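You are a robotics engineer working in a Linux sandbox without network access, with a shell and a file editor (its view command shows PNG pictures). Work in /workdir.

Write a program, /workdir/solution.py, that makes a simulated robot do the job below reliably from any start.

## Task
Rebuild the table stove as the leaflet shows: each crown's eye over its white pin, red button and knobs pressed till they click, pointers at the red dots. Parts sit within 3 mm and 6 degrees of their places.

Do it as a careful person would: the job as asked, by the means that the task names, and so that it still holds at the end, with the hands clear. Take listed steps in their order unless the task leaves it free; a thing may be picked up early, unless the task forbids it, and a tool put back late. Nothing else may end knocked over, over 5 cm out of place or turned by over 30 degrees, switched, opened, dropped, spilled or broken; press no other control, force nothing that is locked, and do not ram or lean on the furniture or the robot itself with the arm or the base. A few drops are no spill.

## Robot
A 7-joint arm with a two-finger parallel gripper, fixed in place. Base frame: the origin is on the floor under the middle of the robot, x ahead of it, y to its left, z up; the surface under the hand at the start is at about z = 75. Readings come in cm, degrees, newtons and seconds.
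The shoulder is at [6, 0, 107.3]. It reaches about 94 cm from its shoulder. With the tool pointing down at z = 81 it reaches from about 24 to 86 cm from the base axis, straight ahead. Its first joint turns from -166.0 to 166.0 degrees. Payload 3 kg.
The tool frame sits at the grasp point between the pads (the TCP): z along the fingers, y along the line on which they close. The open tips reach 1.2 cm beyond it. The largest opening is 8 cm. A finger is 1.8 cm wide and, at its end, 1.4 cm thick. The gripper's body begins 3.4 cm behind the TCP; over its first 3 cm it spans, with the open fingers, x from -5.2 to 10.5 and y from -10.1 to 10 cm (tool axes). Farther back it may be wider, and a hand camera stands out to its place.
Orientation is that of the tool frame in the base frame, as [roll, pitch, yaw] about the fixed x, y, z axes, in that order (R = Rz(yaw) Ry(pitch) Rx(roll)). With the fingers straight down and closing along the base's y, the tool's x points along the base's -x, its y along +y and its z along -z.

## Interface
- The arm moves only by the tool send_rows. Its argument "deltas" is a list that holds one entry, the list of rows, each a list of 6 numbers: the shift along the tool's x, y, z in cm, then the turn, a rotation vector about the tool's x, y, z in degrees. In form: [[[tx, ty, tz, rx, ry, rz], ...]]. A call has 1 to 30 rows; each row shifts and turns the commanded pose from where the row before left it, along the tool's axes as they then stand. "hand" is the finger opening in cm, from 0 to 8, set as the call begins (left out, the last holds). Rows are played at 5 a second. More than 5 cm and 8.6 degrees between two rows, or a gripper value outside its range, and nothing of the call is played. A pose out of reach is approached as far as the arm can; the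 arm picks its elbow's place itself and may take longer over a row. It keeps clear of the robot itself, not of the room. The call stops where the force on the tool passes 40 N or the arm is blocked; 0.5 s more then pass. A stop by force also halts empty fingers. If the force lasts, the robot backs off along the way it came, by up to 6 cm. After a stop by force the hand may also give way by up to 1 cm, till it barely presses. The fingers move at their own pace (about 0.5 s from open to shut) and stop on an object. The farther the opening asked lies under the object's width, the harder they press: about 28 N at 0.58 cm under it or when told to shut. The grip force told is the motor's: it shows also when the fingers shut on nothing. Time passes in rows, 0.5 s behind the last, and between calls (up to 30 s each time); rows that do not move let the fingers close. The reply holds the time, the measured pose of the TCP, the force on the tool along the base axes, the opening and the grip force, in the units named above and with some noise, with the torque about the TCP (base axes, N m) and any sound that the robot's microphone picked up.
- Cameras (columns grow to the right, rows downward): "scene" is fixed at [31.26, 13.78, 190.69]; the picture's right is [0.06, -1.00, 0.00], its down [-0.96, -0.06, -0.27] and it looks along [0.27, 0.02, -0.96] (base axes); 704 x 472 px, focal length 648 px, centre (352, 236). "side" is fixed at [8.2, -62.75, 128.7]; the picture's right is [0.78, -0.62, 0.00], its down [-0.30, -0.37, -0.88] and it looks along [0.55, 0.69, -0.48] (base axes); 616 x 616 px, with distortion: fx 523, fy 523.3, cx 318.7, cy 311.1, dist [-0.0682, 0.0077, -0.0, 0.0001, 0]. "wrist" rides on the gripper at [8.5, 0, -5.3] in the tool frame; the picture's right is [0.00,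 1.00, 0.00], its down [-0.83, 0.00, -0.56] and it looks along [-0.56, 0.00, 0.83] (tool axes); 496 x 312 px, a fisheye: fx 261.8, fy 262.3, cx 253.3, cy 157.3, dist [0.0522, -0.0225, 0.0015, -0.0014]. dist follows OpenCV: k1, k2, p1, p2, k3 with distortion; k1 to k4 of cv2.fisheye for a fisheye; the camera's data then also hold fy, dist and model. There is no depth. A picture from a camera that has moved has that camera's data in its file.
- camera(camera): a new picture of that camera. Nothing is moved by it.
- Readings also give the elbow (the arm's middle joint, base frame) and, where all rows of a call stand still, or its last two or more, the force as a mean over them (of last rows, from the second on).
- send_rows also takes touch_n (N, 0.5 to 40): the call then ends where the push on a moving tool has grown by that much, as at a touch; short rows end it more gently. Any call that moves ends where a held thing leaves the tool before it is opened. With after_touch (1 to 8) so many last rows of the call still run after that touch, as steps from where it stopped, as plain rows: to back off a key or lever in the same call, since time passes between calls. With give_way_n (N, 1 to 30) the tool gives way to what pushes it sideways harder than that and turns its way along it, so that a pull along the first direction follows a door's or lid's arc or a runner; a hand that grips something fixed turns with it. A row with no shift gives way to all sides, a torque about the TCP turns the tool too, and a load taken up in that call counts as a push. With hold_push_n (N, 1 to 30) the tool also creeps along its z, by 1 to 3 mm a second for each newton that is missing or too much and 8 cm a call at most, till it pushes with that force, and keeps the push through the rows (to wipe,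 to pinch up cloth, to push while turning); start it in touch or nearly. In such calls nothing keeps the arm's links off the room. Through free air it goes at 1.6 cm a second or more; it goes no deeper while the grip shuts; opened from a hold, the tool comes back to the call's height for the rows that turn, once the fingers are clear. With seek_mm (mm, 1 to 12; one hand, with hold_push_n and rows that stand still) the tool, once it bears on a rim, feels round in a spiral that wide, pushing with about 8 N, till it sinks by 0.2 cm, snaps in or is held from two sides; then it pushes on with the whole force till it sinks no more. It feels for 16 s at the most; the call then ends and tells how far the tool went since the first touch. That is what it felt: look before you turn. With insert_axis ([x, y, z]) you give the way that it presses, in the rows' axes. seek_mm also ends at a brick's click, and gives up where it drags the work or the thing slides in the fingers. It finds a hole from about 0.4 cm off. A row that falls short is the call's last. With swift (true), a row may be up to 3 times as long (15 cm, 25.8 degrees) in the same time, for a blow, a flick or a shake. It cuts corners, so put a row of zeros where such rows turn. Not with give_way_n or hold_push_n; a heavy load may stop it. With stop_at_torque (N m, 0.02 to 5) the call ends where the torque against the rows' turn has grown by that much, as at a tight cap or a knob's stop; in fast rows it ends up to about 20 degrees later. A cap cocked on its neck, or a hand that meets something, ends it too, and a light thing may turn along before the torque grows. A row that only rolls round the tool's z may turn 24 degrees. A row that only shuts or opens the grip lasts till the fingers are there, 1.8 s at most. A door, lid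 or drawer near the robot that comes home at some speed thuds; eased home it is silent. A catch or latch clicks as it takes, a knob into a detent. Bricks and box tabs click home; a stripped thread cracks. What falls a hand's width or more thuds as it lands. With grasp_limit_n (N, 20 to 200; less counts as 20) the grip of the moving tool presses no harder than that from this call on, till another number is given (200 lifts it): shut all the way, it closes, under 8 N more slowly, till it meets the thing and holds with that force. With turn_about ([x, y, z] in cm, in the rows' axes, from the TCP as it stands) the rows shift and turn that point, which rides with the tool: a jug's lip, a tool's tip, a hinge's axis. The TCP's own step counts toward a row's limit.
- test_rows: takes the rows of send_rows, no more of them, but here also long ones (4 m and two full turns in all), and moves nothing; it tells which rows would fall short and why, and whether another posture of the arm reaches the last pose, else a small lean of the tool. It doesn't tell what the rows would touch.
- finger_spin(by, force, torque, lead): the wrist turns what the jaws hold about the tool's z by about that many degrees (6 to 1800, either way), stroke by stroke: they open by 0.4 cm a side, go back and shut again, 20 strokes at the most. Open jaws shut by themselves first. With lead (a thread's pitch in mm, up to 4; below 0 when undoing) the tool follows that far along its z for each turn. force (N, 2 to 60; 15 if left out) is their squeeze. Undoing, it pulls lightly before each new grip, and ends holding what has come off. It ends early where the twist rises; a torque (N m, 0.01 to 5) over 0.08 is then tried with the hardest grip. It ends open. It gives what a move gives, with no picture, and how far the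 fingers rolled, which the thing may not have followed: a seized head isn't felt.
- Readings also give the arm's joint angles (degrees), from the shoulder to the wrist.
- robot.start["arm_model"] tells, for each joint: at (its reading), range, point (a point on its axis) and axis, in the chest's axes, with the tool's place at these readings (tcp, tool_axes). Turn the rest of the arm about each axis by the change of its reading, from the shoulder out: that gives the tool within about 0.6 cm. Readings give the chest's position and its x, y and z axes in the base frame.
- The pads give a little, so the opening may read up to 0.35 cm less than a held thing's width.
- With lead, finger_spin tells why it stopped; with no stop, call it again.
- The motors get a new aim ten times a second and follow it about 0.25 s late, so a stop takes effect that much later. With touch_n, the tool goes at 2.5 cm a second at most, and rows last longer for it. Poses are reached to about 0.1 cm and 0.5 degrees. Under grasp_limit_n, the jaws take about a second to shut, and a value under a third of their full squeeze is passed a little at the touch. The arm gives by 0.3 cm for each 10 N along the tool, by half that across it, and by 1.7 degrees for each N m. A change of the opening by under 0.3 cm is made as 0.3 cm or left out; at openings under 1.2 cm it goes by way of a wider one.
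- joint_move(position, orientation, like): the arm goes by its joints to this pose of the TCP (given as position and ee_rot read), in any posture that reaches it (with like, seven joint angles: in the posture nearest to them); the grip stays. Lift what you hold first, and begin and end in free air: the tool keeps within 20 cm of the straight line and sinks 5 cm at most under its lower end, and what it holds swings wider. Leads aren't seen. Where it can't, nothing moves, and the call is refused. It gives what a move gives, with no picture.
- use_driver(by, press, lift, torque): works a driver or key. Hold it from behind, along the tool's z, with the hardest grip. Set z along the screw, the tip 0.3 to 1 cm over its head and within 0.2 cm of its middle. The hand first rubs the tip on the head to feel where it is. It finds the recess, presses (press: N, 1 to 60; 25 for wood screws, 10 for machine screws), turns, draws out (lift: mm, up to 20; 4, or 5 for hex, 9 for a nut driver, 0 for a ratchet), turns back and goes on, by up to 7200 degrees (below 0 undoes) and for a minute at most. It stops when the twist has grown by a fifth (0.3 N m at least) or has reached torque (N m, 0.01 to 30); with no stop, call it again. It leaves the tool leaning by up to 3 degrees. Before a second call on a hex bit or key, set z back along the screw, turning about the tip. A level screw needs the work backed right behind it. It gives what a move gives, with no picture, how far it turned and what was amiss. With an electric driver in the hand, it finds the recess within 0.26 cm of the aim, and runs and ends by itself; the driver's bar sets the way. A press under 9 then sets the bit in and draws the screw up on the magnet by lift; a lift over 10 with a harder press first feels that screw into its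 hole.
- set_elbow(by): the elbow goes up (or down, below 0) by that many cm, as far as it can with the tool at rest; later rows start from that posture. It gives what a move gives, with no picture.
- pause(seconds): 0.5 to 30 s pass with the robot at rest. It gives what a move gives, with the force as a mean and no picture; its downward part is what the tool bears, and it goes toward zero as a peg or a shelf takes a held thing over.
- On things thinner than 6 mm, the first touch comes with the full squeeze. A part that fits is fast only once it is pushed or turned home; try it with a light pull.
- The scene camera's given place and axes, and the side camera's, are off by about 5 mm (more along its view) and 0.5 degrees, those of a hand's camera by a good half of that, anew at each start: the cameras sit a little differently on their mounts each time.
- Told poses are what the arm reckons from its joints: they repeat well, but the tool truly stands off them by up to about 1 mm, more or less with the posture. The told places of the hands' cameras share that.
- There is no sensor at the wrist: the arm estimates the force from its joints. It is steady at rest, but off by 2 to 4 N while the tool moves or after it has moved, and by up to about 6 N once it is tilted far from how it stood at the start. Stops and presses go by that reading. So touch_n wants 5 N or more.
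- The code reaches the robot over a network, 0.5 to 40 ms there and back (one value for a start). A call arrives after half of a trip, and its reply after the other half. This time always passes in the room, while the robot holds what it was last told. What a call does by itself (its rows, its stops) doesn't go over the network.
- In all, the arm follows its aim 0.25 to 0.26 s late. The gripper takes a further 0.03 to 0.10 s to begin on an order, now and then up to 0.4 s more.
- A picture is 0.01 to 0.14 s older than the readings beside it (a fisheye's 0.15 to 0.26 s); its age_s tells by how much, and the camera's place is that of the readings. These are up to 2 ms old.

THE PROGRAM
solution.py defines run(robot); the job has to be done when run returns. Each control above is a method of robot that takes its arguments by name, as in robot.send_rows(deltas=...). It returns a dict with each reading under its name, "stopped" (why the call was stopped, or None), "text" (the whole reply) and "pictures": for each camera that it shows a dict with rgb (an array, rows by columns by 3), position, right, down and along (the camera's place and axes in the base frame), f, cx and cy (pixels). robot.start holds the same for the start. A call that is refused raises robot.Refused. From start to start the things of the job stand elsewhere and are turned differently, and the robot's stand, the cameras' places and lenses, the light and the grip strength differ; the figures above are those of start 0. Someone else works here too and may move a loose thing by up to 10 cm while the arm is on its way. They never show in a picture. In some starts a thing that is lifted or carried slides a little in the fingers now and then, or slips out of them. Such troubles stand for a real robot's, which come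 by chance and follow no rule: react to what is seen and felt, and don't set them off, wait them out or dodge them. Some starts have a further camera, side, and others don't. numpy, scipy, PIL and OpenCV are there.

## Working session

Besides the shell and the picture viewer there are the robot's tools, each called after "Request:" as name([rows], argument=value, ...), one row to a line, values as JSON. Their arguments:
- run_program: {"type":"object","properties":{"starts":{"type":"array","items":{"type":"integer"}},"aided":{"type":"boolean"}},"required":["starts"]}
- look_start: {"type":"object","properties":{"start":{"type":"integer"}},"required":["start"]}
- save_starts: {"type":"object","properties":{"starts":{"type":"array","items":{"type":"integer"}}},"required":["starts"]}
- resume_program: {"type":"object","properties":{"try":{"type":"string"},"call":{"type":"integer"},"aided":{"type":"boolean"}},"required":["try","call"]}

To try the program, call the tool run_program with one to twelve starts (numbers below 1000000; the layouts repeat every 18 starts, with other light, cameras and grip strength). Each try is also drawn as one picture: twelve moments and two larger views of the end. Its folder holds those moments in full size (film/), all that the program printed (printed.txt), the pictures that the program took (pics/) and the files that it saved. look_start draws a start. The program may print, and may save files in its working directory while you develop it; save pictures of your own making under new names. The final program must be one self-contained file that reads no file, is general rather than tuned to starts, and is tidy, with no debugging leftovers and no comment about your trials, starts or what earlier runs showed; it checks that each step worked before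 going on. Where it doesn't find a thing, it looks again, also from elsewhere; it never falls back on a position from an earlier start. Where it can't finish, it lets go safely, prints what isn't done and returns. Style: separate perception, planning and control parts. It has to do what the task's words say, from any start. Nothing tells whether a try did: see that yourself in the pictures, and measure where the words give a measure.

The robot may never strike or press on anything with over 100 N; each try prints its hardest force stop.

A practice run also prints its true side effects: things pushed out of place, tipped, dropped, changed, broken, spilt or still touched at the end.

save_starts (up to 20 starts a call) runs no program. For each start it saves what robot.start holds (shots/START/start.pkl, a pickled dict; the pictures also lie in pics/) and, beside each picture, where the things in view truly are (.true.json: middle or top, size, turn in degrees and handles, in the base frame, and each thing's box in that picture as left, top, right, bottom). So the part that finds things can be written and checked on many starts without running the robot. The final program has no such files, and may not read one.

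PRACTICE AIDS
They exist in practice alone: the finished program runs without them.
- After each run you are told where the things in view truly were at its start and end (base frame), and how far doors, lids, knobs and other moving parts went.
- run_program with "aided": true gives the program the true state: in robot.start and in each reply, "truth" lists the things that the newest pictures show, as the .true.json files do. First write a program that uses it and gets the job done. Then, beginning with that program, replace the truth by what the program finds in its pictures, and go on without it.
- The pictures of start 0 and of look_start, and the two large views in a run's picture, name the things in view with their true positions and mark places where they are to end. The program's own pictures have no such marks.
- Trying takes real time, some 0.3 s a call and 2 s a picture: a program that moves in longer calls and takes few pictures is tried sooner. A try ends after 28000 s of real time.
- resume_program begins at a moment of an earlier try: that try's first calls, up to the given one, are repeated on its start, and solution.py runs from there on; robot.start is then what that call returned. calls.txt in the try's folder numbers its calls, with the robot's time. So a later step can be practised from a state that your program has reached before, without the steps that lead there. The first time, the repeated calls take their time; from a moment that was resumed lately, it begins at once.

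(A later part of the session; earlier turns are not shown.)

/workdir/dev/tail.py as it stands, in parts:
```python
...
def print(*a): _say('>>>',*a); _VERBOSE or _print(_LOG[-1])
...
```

Request:
run_program(starts=[266,274,275,276,277,278,279,280,281,282,283])

```text
start 266: the program ran to its end; ended at 750 s after 503 calls; force stops 0; side effects: none; picture: runs/081_start266/film.png
truly, at the start (base frame, cm): cream table stove middle [55.5, 9.5, 79.4], turned -159.0 degrees; steel drip ring middle [56.5, 46.0, 76.9], turned -90.0 degrees; large brass crown middle [77.4, 34.4, 77.2], turned -115.0 degrees; large black burner lid middle [68.2, 34.6, 76.9], turned -90.0 degrees; round pan support middle [73.5, 46.2, 78.5], turned -100.0 degrees; steel drip ring middle [52.2, -28.4, 76.9], turned -135.0 degrees; small brass crown middle [82.3, -15.0, 77.2], turned -57.0 degrees; small black burner lid middle [68.2, -12.6, 76.9], turned -90.0 degrees; round pan support middle [74.2, -31.0, 78.0], turned 106.0 degrees; black stove knob middle [60.5, 34.6, 77.4], turned -60.0 degrees; black stove knob middle [60.5, -12.6, 77.4], turned -120.0 degrees; red spark button middle [53.3, -15.2, 77.1], turned 10.0 degrees; grey stove board middle [65.7, 11.0, 75.6], turned -90.0 degrees
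truly, at the end (base frame, cm): cream table stove middle [55.5, 9.5, 79.4], turned -159.0 degrees; steel drip ring middle [64.5, 10.4, 82.2], turned 142.0 degrees; large brass crown middle [64.6, 9.9, 83.0], turned -160.0 degrees; large black burner lid middle [64.3, 10.5, 84.1], turned 163.0 degrees; round pan support middle [64.4, 10.3, 83.8], turned 21.0 degrees; steel drip ring middle [48.1, 4.0, 81.5], turned -76.0 degrees; small brass crown middle [48.2, 3.6, 82.3], turned -159.0 degrees; small black burner lid middle [47.8, 4.1, 83.4], turned -100.0 degrees; round pan support middle [48.0, 4.0, 83.1], turned -159.0 degrees; black stove knob middle [60.2, 21.3, 82.7], turned -159.0 degrees; black stove knob middle [43.8, 15.0, 82.0], turned -159.0 degrees; red spark button middle [52.0, 18.1, 82.0], turned 48.0 degrees
The small lid: the small lid slipped out of the fingers.
The stove is rebuilt.

start 274: the program ran to its end; ended at 726 s after 488 calls; force stops 0; side effects: none; picture: runs/081_start274/film.png
truly, at the start (base frame, cm): cream table stove middle [63.5, 20.9, 79.4], turned 0.0 degrees; steel drip ring middle [61.5, 51.0, 76.9], turned -90.0 degrees; large brass crown middle [82.4, 39.4, 77.2], turned -115.0 degrees; large black burner lid middle [73.2, 39.6, 76.9], turned -90.0 degrees; round pan support middle [78.5, 51.2, 78.5], turned -100.0 degrees; steel drip ring middle [55.9, -26.2, 76.6], turned -34.0 degrees; small brass crown middle [82.4, -7.4, 77.2], turned -65.0 degrees; small black burner lid middle [73.2, -7.6, 76.9], turned -90.0 degrees; round pan support middle [73.7, -25.3, 78.0], turned 176.0 degrees; black stove knob middle [65.5, 39.6, 77.4], turned -60.0 degrees; black stove knob middle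 [61.5, -14.4, 77.4], turned -144.0 degrees; red spark button middle [53.2, -13.8, 75.9], turned 92.0 degrees
truly, at the end (base frame, cm): cream table stove middle [63.5, 20.9, 79.4], turned 0.0 degrees; steel drip ring middle [72.0, 23.3, 82.2], turned -170.0 degrees; large brass crown middle [54.5, 23.8, 82.3], turned -1.0 degrees; large black burner lid middle [54.4, 23.3, 83.4], turned 82.0 degrees; round pan support middle [72.1, 23.4, 83.8], turned -180.0 degrees; steel drip ring middle [54.6, 23.3, 81.5], turned 71.0 degrees; small brass crown middle [72.1, 23.9, 83.0], turned 0.0 degrees; small black burner lid middle [71.9, 23.3, 84.1], turned -137.0 degrees; round pan support middle [54.4, 23.2, 83.1], turned -180.0 degrees; black stove knob middle [72.2, 11.6, 82.7], turned 1.0 degrees; black stove knob middle [54.6, 11.6, 82.0], turned 0.0 degrees; red spark button middle [63.4, 11.6, 82.0], turned 96.0 degrees
The left pan support: it is no longer where it was.
The stove is rebuilt.

start 275: the program ran to its end; ended at 663 s after 454 calls; force stops 0; side effects: none; picture: runs/081_start275/film.png
truly, at the start (base frame, cm): cream table stove middle [62.7, 21.0, 80.0], turned -90.0 degrees; steel drip ring middle [56.5, 56.0, 76.9], turned -90.0 degrees; large brass crown middle [77.4, 44.4, 77.2], turned -115.0 degrees; large black burner lid middle [68.2, 44.6, 76.9], turned -90.0 degrees; round pan support middle [73.5, 56.2, 78.5], turned -100.0 degrees; steel drip ring middle [55.1, -23.9, 76.6], turned 118.0 degrees; small brass crown middle [77.4, -2.4, 77.2], turned -65.0 degrees; small black burner lid middle [68.2, -2.6, 76.9], turned -90.0 degrees; round pan support middle [75.5, -17.8, 78.5], turned -60.0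 degrees; black stove knob middle [60.5, 44.6, 77.4], turned -60.0 degrees; black stove knob middle [56.3, -8.7, 77.4], turned 156.0 degrees; red spark button middle [45.3, -8.3, 75.9], turned -177.0 degrees
truly, at the end (base frame, cm): cream table stove middle [62.7, 21.0, 80.0], turned -90.0 degrees; steel drip ring middle [65.1, 29.8, 82.4], turned -160.0 degrees; large brass crown middle [65.7, 29.8, 83.2], turned -91.0 degrees; large black burner lid middle [65.0, 29.8, 84.3], turned 170.0 degrees; round pan support middle [65.1, 29.8, 84.0], turned 0.0 degrees; steel drip ring middle [65.2, 12.3, 82.4], turned 45.0 degrees; small brass crown middle [65.7, 12.2, 83.2], turned -90.0 degrees; small black burner lid middle [65.1, 12.1, 84.3], turned -125.0 degrees; round pan support middle [65.0, 12.2, 84.0], turned -180.0 degrees; black stove knob middle [53.4, 29.8, 83.0], turned -90.0 degrees; black stove knob middle [53.4, 12.2, 83.0], turned -90.0 degrees; red spark button middle [53.4, 21.0, 82.6], turned -166.0 degrees
The stove is rebuilt.

start 276: the program ran to its end; ended at 825 s after 569 calls; force stops 0; side effects: none; picture: runs/081_start276/film.png
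truly, at the start (base frame, cm): cream table stove middle [57.5, 10.8, 80.0], turned 92.0 degrees; steel drip ring middle [56.5, 46.0, 76.9], turned -90.0 degrees; large brass crown middle [77.4, 34.4, 77.2], turned -115.0 degrees; large black burner lid middle [68.2, 34.6, 76.9], turned -90.0 degrees; round pan support middle [73.5, 46.2, 78.5], turned -100.0 degrees; steel drip ring middle [54.1, -29.1, 76.9], turned -57.0 degrees; small brass crown middle [78.5, -15.2, 77.2], turned -2.0 degrees; small black burner lid middle [68.2, -12.6, 76.9], turned -90.0 degrees; round pan support middle [74.5, -28.9, 78.0], turned 169.0 degrees; black stove knob middle [60.5, 34.6, 77.4], turned -60.0 degrees; black stove knob middle [60.6, -14.9, 77.4], turned -31.0 degrees; red spark button middle [44.0, -15.3, 75.9], turned 120.0 degrees; grey stove board middle [65.7, 11.0, 75.6], turned -90.0 degrees
truly, at the end (base frame, cm): cream table stove middle [57.5, 10.8, 80.0], turned 92.0 degrees; steel drip ring middle [54.8, 19.4, 82.4], turned 175.0 degrees; large brass crown middle [54.9, 1.9, 83.2], turned 91.0 degrees; large black burner lid middle [55.4, 1.9, 84.3], turned 174.0 degrees; round pan support middle [54.8, 19.4, 84.0], turned 2.0 degrees; steel drip ring middle [55.3, 1.8, 82.4], turned 9.0 degrees; small brass crown middle [54.4, 19.4, 83.2], turned 92.0 degrees; small black burner lid middle [54.8, 19.5, 84.3], turned 147.0 degrees; round pan support middle [55.4, 2.0, 84.0], turned 2.0 degrees; black stove knob middle [66.5, 19.8, 83.0], turned 92.0 degrees; black stove knob middle [67.1, 2.3, 83.0], turned 92.0 degrees; red spark button middle [66.8, 11.0, 82.6], turned -8.0 degrees
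Looking again: the stove is not to be seen.
The stove is rebuilt.

start 277: the program ran to its end; ended at 1241 s after 821 calls; force stops 4, the hardest at 46 N; side effects: none; picture: runs/081_start277/film.png
truly, at the start (base frame, cm): cream table stove middle [55.6, 9.8, 79.5], turned -93.0 degrees; steel drip ring middle [56.5, 46.0, 76.9], turned -90.0 degrees; large brass crown middle [77.4, 34.4, 77.2], turned -115.0 degrees; large black burner lid middle [68.2, 34.6, 76.9], turned -90.0 degrees; round pan support middle [79.5, 50.6, 78.0], turned -122.0 degrees; steel drip ring middle [56.9, -25.7, 76.9], turned 89.0 degrees; small brass crown middle [77.4, -12.3, 77.2], turned -65.0 degrees; small black burner lid middle [68.2, -12.6, 76.9], turned -90.0 degrees; round pan support middle [75.3, -28.5, 78.0], turned -81.0 degrees; black stove knob middle [60.5, 34.6, 77.4], turned -60.0 degrees; black stove knob middle [49.7, -12.6, 77.4], turned 176.0 degrees; red spark button middle [47.5, -20.3, 75.9], turned 180.0 degrees
truly, at the end (base frame, cm): cream table stove middle [55.5, 9.8, 79.5], turned -93.0 degrees; steel drip ring middle [58.2, 18.6, 82.1], turned -173.0 degrees; large brass crown middle [58.6, 18.5, 83.0], turned -93.0 degrees; large black burner lid middle [57.9, 18.6, 84.0], turned -165.0 degrees; round pan support middle [58.0, 18.5, 83.7], turned 177.0 degrees; steel drip ring middle [57.4, 0.9, 82.1], turned 178.0 degrees; small brass crown middle [57.8, 0.9, 83.0], turned -93.0 degrees; small black burner lid middle [57.3, 0.9, 84.0], turned 29.0 degrees; round pan support middle [57.3, 1.0, 83.7], turned 177.0 degrees; black stove knob middle [46.5, 19.0, 81.9], turned -92.0 degrees; black stove knob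 middle [45.7, 1.4, 81.9], turned -92.0 degrees; red spark button middle [46.1, 10.2, 81.5], turned -169.0 degrees
The stove is rebuilt.

start 278: the program ran to its end; ended at 787 s after 543 calls; force stops 0; side effects: none; picture: runs/081_start278/film.png
truly, at the start (base frame, cm): cream table stove middle [67.7, 16.0, 80.0], turned -90.0 degrees; steel drip ring middle [61.5, 51.0, 76.9], turned -90.0 degrees; large brass crown middle [82.4, 39.4, 77.2], turned -115.0 degrees; large black burner lid middle [73.2, 39.6, 76.9], turned -90.0 degrees; round pan support middle [78.5, 51.2, 78.5], turned -100.0 degrees; steel drip ring middle [61.5, -19.0, 76.9], turned -90.0 degrees; small brass crown middle [81.2, -12.1, 77.2], turned -117.0 degrees; small black burner lid middle [73.2, -7.6, 76.9], turned -90.0 degrees; round pan support middle [81.2, -28.0, 78.0], turned -71.0 degrees; black stove knob middle [65.5, 39.6, 77.4], turned -60.0 degrees; black stove knob middle [65.5, -7.6, 77.4], turned -120.0 degrees; red spark button middle [53.0, -17.9, 75.9], turned -24.0 degrees; grey stove board middle [70.7, 16.0, 75.6], turned -90.0 degrees
truly, at the end (base frame, cm): cream table stove middle [67.7, 16.0, 80.0], turned -90.0 degrees; steel drip ring middle [70.0, 25.0, 82.4], turned -170.0 degrees; large brass crown middle [70.7, 24.8, 83.2], turned -91.0 degrees; large black burner lid middle [70.1, 24.8, 84.3], turned -24.0 degrees; round pan support middle [70.1, 24.9, 84.0], turned 0.0 degrees; steel drip ring middle [70.1, 7.2, 82.4], turned -79.0 degrees; small brass crown middle [70.6, 7.2, 83.2], turned -90.0 degrees; small black burner lid middle [70.0, 7.2, 84.3], turned 178.0 degrees; round pan support middle [70.1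, 7.2, 84.0], turned 90.0 degrees; black stove knob middle [58.4, 24.8, 83.0], turned -90.0 degrees; black stove knob middle [58.4, 7.2, 83.0], turned -90.0 degrees; red spark button middle [58.4, 16.0, 82.6], turned -26.0 degrees
The right drip ring: the right drip ring slipped out of the fingers.
The small lid: the small lid slipped out of the fingers.
The stove is rebuilt.

start 279: the program ran to its end; ended at 645 s after 447 calls; force stops 0; side effects: none; picture: runs/081_start279/film.png
truly, at the start (base frame, cm): cream table stove middle [62.7, 21.0, 80.0], turned -90.0 degrees; steel drip ring middle [56.5, 56.0, 76.9], turned -90.0 degrees; large brass crown middle [77.4, 44.4, 77.2], turned -115.0 degrees; large black burner lid middle [68.2, 44.6, 76.9], turned -90.0 degrees; round pan support middle [73.5, 56.2, 78.5], turned -100.0 degrees; steel drip ring middle [49.7, -15.5, 76.9], turned 30.0 degrees; small brass crown middle [77.4, -2.4, 77.2], turned -65.0 degrees; small black burner lid middle [68.2, -2.6, 76.9], turned -90.0 degrees; round pan support middle [70.9, -15.9, 78.5], turned 102.0 degrees; black stove knob middle [60.5, 44.6, 77.4], turned -60.0 degrees; black stove knob middle [60.5, -2.6, 77.4], turned -120.0 degrees; red spark button middle [55.1, -4.6, 77.1], turned 43.0 degrees; grey stove board middle [65.7, 21.0, 75.6], turned -90.0 degrees
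truly, at the end (base frame, cm): cream table stove middle [62.7, 21.0, 80.0], turned -90.0 degrees; steel drip ring middle [65.0, 29.9, 82.4], turned -168.0 degrees; large brass crown middle [65.7, 29.8, 83.2], turned -90.0 degrees; large black burner lid middle [65.2, 29.8, 84.3], turned -62.0 degrees; round pan support middle [65.2, 29.9, 84.0], turned 0.0 degrees; steel drip ring middle [65.0, 12.2, 82.4], turned 59.0 degrees; small brass crown middle [65.6, 12.2, 83.2], turned -90.0 degrees; small black burner lid middle [64.9, 12.2, 84.3], turned 168.0 degrees; round pan support middle [65.1, 12.2, 84.0], turned 0.0 degrees; black stove knob middle [53.4, 29.8, 83.0], turned -90.0 degrees; black stove knob middle [53.4, 12.2, 83.0], turned -90.0 degrees; red spark button middle [53.4, 21.0, 82.6], turned 102.0 degrees
The stove is rebuilt.

start 280: the program ran to its end; ended at 725 s after 484 calls; force stops 0; side effects: none; picture: runs/081_start280/film.png
truly, at the start (base frame, cm): cream table stove middle [67.7, 16.0, 80.0], turned -90.0 degrees; steel drip ring middle [61.5, 51.0, 76.9], turned -90.0 degrees; large brass crown middle [82.4, 39.4, 77.2], turned -115.0 degrees; large black burner lid middle [73.2, 39.6, 76.9], turned -90.0 degrees; round pan support middle [78.5, 51.2, 78.5], turned -100.0 degrees; steel drip ring middle [53.2, -19.0, 76.8], turned 95.0 degrees; small brass crown middle [83.6, -11.1, 77.2], turned 63.0 degrees; small black burner lid middle [75.7, -9.8, 76.9], turned 15.0 degrees; round pan support middle [77.0, -27.5, 78.0], turned 101.0 degrees; black stove knob middle [65.5, 39.6, 77.4], turned -60.0 degrees; black stove knob middle [64.4, -12.0, 77.4], turned -47.0 degrees; red spark button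 middle [48.8, -8.1, 75.9], turned 102.0 degrees; grey stove board middle [70.7, 16.0, 75.6], turned -90.0 degrees
truly, at the end (base frame, cm): cream table stove middle [67.7, 16.0, 80.0], turned -90.0 degrees; steel drip ring middle [70.0, 24.9, 82.4], turned -167.0 degrees; large brass crown middle [70.6, 24.8, 83.2], turned -90.0 degrees; large black burner lid middle [70.1, 24.7, 84.3], turned 152.0 degrees; round pan support middle [70.0, 24.8, 84.0], turned 0.0 degrees; steel drip ring middle [70.1, 7.2, 82.4], turned 73.0 degrees; small brass crown middle [70.6, 7.2, 83.2], turned -90.0 degrees; small black burner lid middle [70.0, 7.3, 84.3], turned -96.0 degrees; round pan support middle [70.0, 7.1, 84.0], turned -90.0 degrees; black stove knob middle [58.4, 24.8, 83.0], turned -90.0 degrees; black stove knob middle [58.4, 7.2, 83.0], turned -89.0 degrees; red spark button middle [58.4, 16.0, 82.6], turned 101.0 degrees
The stove is rebuilt.

start 281: the program ran to its end; ended at 678 s after 457 calls; force stops 0; side effects: none; picture: runs/081_start281/film.png
truly, at the start (base frame, cm): cream table stove middle [41.7, 47.8, 79.5], turned -122.0 degrees; steel drip ring middle [14.5, 72.5, 76.9], turned -45.0 degrees; large brass crown middle [37.5, 79.0, 77.2], turned -70.0 degrees; large black burner lid middle [30.8, 72.7, 76.9], turned -45.0 degrees; round pan support middle [26.4, 84.6, 78.5], turned -55.0 degrees; steel drip ring middle [67.0, 15.8, 76.9], turned 166.0 degrees; small brass crown middle [70.5, 46.0, 77.2], turned -20.0 degrees; small black burner lid middle [64.2, 39.3, 76.9], turned -45.0 degrees; round pan support middle [84.6, 31.1, 78.0], turned 31.0 degrees; black stove knob middle [24.7, 61.9, 77.4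], turned -140.0 degrees; black stove knob middle [53.6, 28.3, 77.4], turned 36.0 degrees; red spark button middle [53.0, 20.7, 75.9], turned 82.0 degrees; grey stove board middle [45.8, 54.2, 75.6], turned -45.0 degrees
truly, at the end (base frame, cm): cream table stove middle [41.7, 47.8, 79.5], turned -122.0 degrees; steel drip ring middle [48.5, 53.9, 82.3], turned 107.0 degrees; large brass crown middle [48.8, 53.7, 83.1], turned -122.0 degrees; large black burner lid middle [48.3, 54.0, 84.2], turned -164.0 degrees; round pan support middle [48.3, 53.8, 83.9], turned 58.0 degrees; steel drip ring middle [39.1, 39.0, 81.6], turned -123.0 degrees; small brass crown middle [39.4, 38.7, 82.4], turned -122.0 degrees; small black burner lid middle [38.9, 39.0, 83.5], turned 118.0 degrees; round pan support middle [39.0, 39.0, 83.2], turned -122.0 degrees; black stove knob middle [38.5, 60.1, 82.7], turned -122.0 degrees; black stove knob middle [29.1, 45.3, 82.0], turned -122.0 degrees; red spark button middle [33.8, 52.7, 82.0], turned -173.0 degrees
The stove is rebuilt.

start 282: the program ran to its end; ended at 791 s after 539 calls; force stops 0; side effects: none; picture: runs/081_start282/film.png
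truly, at the start (base frame, cm): cream table stove middle [62.7, 21.0, 80.0], turned -90.0 degrees; steel drip ring middle [56.5, 56.0, 76.9], turned -90.0 degrees; large brass crown middle [77.4, 44.4, 77.2], turned -115.0 degrees; large black burner lid middle [68.2, 44.6, 76.9], turned -90.0 degrees; round pan support middle [73.5, 56.2, 78.5], turned -100.0 degrees; steel drip ring middle [48.9, -16.9, 76.9], turned 178.0 degrees; small brass crown middle [77.4, -2.4, 77.2], turned -65.0 degrees; small black burner lid middle [66.3, -1.3, 76.9], turned -87.0 degrees; round pan support middle [71.5, -21.3, 78.0], turned 96.0 degrees; black stove knob middle [60.5, 44.6, 77.4], turned -60.0 degrees; black stove knob middle [60.5, -2.6, 77.4], turned -120.0 degrees; red spark button middle [43.7, -6.1, 75.9], turned 2.0 degrees; grey stove board middle [65.7, 21.0, 75.6], turned -90.0 degrees
truly, at the end (base frame, cm): cream table stove middle [62.7, 21.0, 80.0], turned -90.0 degrees; steel drip ring middle [65.0, 30.0, 82.4], turned -162.0 degrees; large brass crown middle [65.6, 29.8, 83.2], turned -92.0 degrees; large black burner lid middle [65.1, 29.7, 84.3], turned -176.0 degrees; round pan support middle [65.1, 29.8, 84.0], turned 0.0 degrees; steel drip ring middle [65.2, 12.1, 82.4], turned -161.0 degrees; small brass crown middle [65.6, 12.2, 83.2], turned -90.0 degrees; small black burner lid middle [65.2, 12.2, 84.3], turned 36.0 degrees; round pan support middle [65.1, 12.2, 84.0], turned 0.0 degrees; black stove knob middle [53.4, 29.8, 83.0], turned -90.0 degrees; black stove knob middle [53.4, 12.2, 83.0], turned -91.0 degrees; red spark button middle [53.4, 21.0, 82.6], turned 7.0 degrees
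The large lid: the large lid slipped out of the fingers.
The stove is rebuilt.

start 283: the program ran to its end; ended at 658 s after 459 calls; force stops 0; side effects: none; picture: runs/081_start283/film.png
truly, at the start (base frame, cm): cream table stove middle [62.7, 21.0, 80.0], turned -90.0 degrees; steel drip ring middle [56.5, 56.0, 76.9], turned -90.0 degrees; large brass crown middle [77.4, 44.4, 77.2], turned -115.0 degrees; large black burner lid middle [68.2, 44.6, 76.9], turned -90.0 degrees; round pan support middle [73.5, 56.2, 78.5], turned -100.0 degrees; steel drip ring middle [49.3, -15.8, 76.9], turned 135.0 degrees; small brass crown middle [77.4, -2.3, 77.2], turned -65.0 degrees; small black burner lid middle [68.2, -2.6, 76.9], turned -90.0 degrees; round pan support middle [73.5, -14.2, 78.5], turned -80.0 degrees; black stove knob middle [60.5, 44.6, 77.4], turned -60.0 degrees; black stove knob middle [60.9, -10.5, 77.4], turned 104.0 degrees; red spark button middle [46.4, -4.1, 75.9], turned 68.0 degrees
truly, at the end (base frame, cm): cream table stove middle [62.7, 21.0, 80.0], turned -90.0 degrees; steel drip ring middle [65.0, 29.9, 82.4], turned -167.0 degrees; large brass crown middle [65.6, 29.8, 83.2], turned -90.0 degrees; large black burner lid middle [65.0, 29.8, 84.3], turned -132.0 degrees; round pan support middle [65.1, 29.9, 84.0], turned 0.0 degrees; steel drip ring middle [65.0, 12.2, 82.4], turned 162.0 degrees; small brass crown middle [65.6, 12.3, 83.2], turned -90.0 degrees; small black burner lid middle [64.9, 12.3, 84.3], turned 144.0 degrees; round pan support middle [65.1, 12.2, 84.0], turned -180.0 degrees; black stove knob middle [53.4, 29.8, 83.0], turned -90.0 degrees; black stove knob middle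 [53.4, 12.2, 83.0], turned -90.0 degrees; red spark button middle [53.4, 21.0, 82.6], turned 60.0 degrees
The stove is rebuilt.
```

```bash
cd /workdir; cmp solution.py /tmp/solution_v19.py && echo "file unchanged"; cmp solution.py runs/081_start277/solution.py && echo "is the tested file"; python - <<'P'
import numpy as np
# stove x, y, yaw, lean in x, y of the top's offset is taken from the button; then ring, crown, lid, support of the large and small burner, two knobs
R={
266:((52.0,18.1,-159),[(64.5,10.4),(64.6,9.9,-160),(64.3,10.5),(64.4,10.3,21)],[(48.1,4.0),(48.2,3.6,-159),(47.8,4.1),(48.0,4.0,-159)],[(60.2,21.3,-159),(43.8,15.0,-159)]),
274:((63.4,11.6,0),[(54.6,23.3),(54.5,23.8,-1),(54.4,23.3),(54.4,23.2,-180)],[(72.0,23.3),(72.1,23.9,0),(71.9,23.3),(72.1,23.4,-180)],[(54.6,11.6,0),(72.2,11.6,1)]),
275:((53.4,21.0,-90),[(65.1,29.8),(65.7,29.8,-91),(65.0,29.8),(65.1,29.8,0)],[(65.2,12.3),(65.7,12.2,-90),(65.1,12.1),(65.0,12.2,-180)],[(53.4,29.8,-90),(53.4,12.2,-90)]),
276:((66.8,11.0,92),[(55.3,1.8),(54.9,1.9,91),(55.4,1.9),(55.4,2.0,2)],[(54.8,19.4),(54.4,19.4,92),(54.8,19.5),(54.8,19.4,2)],[(67.1,2.3,92),(66.5,19.8,92)]),
277:((46.1,10.2,-93),[(58.2,18.6),(58.6,18.5,-93),(57.9,18.6),(58.0,18.5,177)],[(57.4,.9),(57.8,.9,-93),(57.3,.9),(57.3,1.0,177)],[(46.5,19.0,-92),(45.7,1.4,-92)]),
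278:((58.4,16.0,-90),[(70.0,25.0),(70.7,24.8,-91),(70.1,24.8),(70.1,24.9,0)],[(70.1,7.2),(70.6,7.2,-90),(70.0,7.2),(70.1,7.2,90)],[(58.4,24.8,-90),(58.4,7.2,-90)]),
279:((53.4,21.0,-90),[(65.0,29.9),(65.7,29.8,-90),(65.2,29.8),(65.2,29.9,0)],[(65.0,12.2),(65.6,12.2,-90),(64.9,12.2),(65.1,12.2,0)],[(53.4,29.8,-90),(53.4,12.2,-90)]),
280:((58.4,16.0,-90),[(70.0,24.9),(70.6,24.8,-90),(70.1,24.7),(70.0,24.8,0)],[(70.1,7.2),(70.6,7.2,-90),(70.0,7.3),(70.0,7.1,-90)],[(58.4,24.8,-90),(58.4,7.2,-89)]),
281:((33.8,52.7,-122),[(48.5,53.9),(48.8,53.7,-122),(48.3,54.0),(48.3,53.8,58)],[(39.1,39.0),(39.4,38.7,-122),(38.9,39.0),(39.0,39.0,-122)],[(38.5,60.1,-122),(29.1,45.3,-122)]),
282:((53.4,21.0,-90),[(65.0,30.0),(65.6,29.8,-92),(65.1,29.7),(65.1,29.8,0)],[(65.2,12.1),(65.6,12.2,-90),(65.2,12.2),(65.1,12.2,0)],[(53.4,29.8,-90),(53.4,12.2,-91)]),
283:((53.4,21.0,-90),[(65.0,29.9),(65.6,29.8,-90),(65.0,29.8),(65.1,29.9,0)],[(65.0,12.2),(65.6,12.3,-90),(64.9,12.3),(65.1,12.2,-180)],[(53.4,29.8,-90),(53.4,12.2,-90)])}
for s,((bx,by,yaw),L,S,K) in R.items():
    a=np.arctan2(K[1][1]-K[0][1],K[1][0]-K[0][0]); M=np.array([[np.cos(a),np.sin(a)],[-np.sin(a),np.cos(a)]])
    loc=lambda p:M@(np.array(p[:2])-(bx,by)); d=[];t=[]
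    for x,G in ((-8.8,L),(8.8,S)):
        for k,p in enumerate(G):
            d.append(np.linalg.norm(loc(p)-(x,11.7+0.55*(k==1))))
            if k==1: t.append(abs((p[2]-yaw+180)%360-180))
            if k==3: t.append(abs((p[2]-yaw+45)%90-45))
    for x,p in zip((-8.8,8.8),K): d.append(np.linalg.norm(loc(p)-(x,0))); t.append(abs((p[2]-yaw+180)%360-180))
    print(s,'worst %.1f mm, %d deg'%(10*max(d),max(t)))
P
grep -i "stop\|force" runs/081_start277/calls.txt | head
```

```text
file unchanged
is the tested file
266 worst 2.0 mm, 1 deg
274 worst 3.0 mm, 1 deg
275 worst 1.4 mm, 1 deg
276 worst 2.0 mm, 1 deg
277 worst 3.2 mm, 1 deg
278 worst 2.2 mm, 1 deg
279 worst 2.0 mm, 0 deg
280 worst 1.4 mm, 1 deg
281 worst 1.7 mm, 0 deg
282 worst 2.2 mm, 2 deg
283 worst 2.2 mm, 0 deg
```

View /workdir/runs/081_start277/film.png

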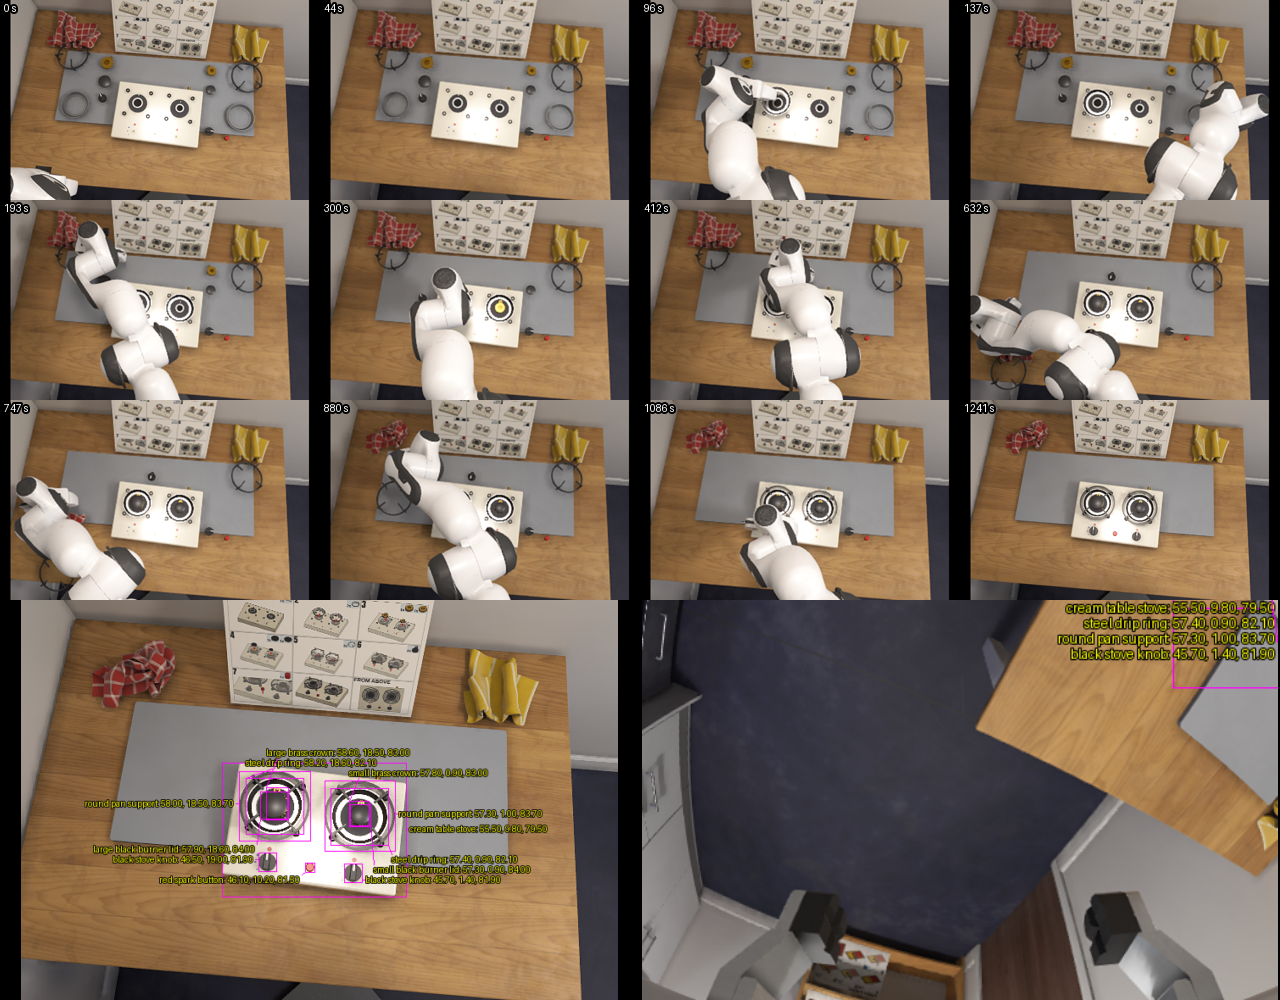

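```bash
cd /workdir; python - <<'P'
import numpy as np
from scipy.spatial.transform import Rotation as Ro
seat=np.array([(x,11.7+dy,z) for x in(-8.8,8.8) for dy,z in((0,82.4),(.55,83.2),(0,84.3),(0,84.0))]+[(-8.8,0,83.0),(8.8,0,83.0),(0,0,82.6)])
R={274:[(54.6,23.3,81.5),(54.5,23.8,82.3),(54.4,23.3,83.4),(54.4,23.2,83.1),(72.0,23.3,82.2),(72.1,23.9,83.0),(71.9,23.3,84.1),(72.1,23.4,83.8),(54.6,11.6,82.0),(72.2,11.6,82.7),(63.4,11.6,82.0)],
277:[(58.2,18.6,82.1),(58.6,18.5,83.0),(57.9,18.6,84.0),(58.0,18.5,83.7),(57.4,.9,82.1),(57.8,.9,83.0),(57.3,.9,84.0),(57.3,1.0,83.7),(46.5,19.0,81.9),(45.7,1.4,81.9),(46.1,10.2,81.5)]}
for s,p in R.items():
    p=np.array(p); r,_=Ro.align_vectors(p-p.mean(0),seat-seat.mean(0))
    e=p-p[8:].mean(0)-r.apply(seat-seat[8:].mean(0))
    print(s,'tilt %.1f deg'%np.degrees(np.arccos(r.as_matrix()[2,2])),'worst %.1f mm'%(10*np.linalg.norm(e,axis=1).max()))
P
```

```text
274 tilt 2.3 deg worst 1.7 mm
277 tilt 4.1 deg worst 1.5 mm
```

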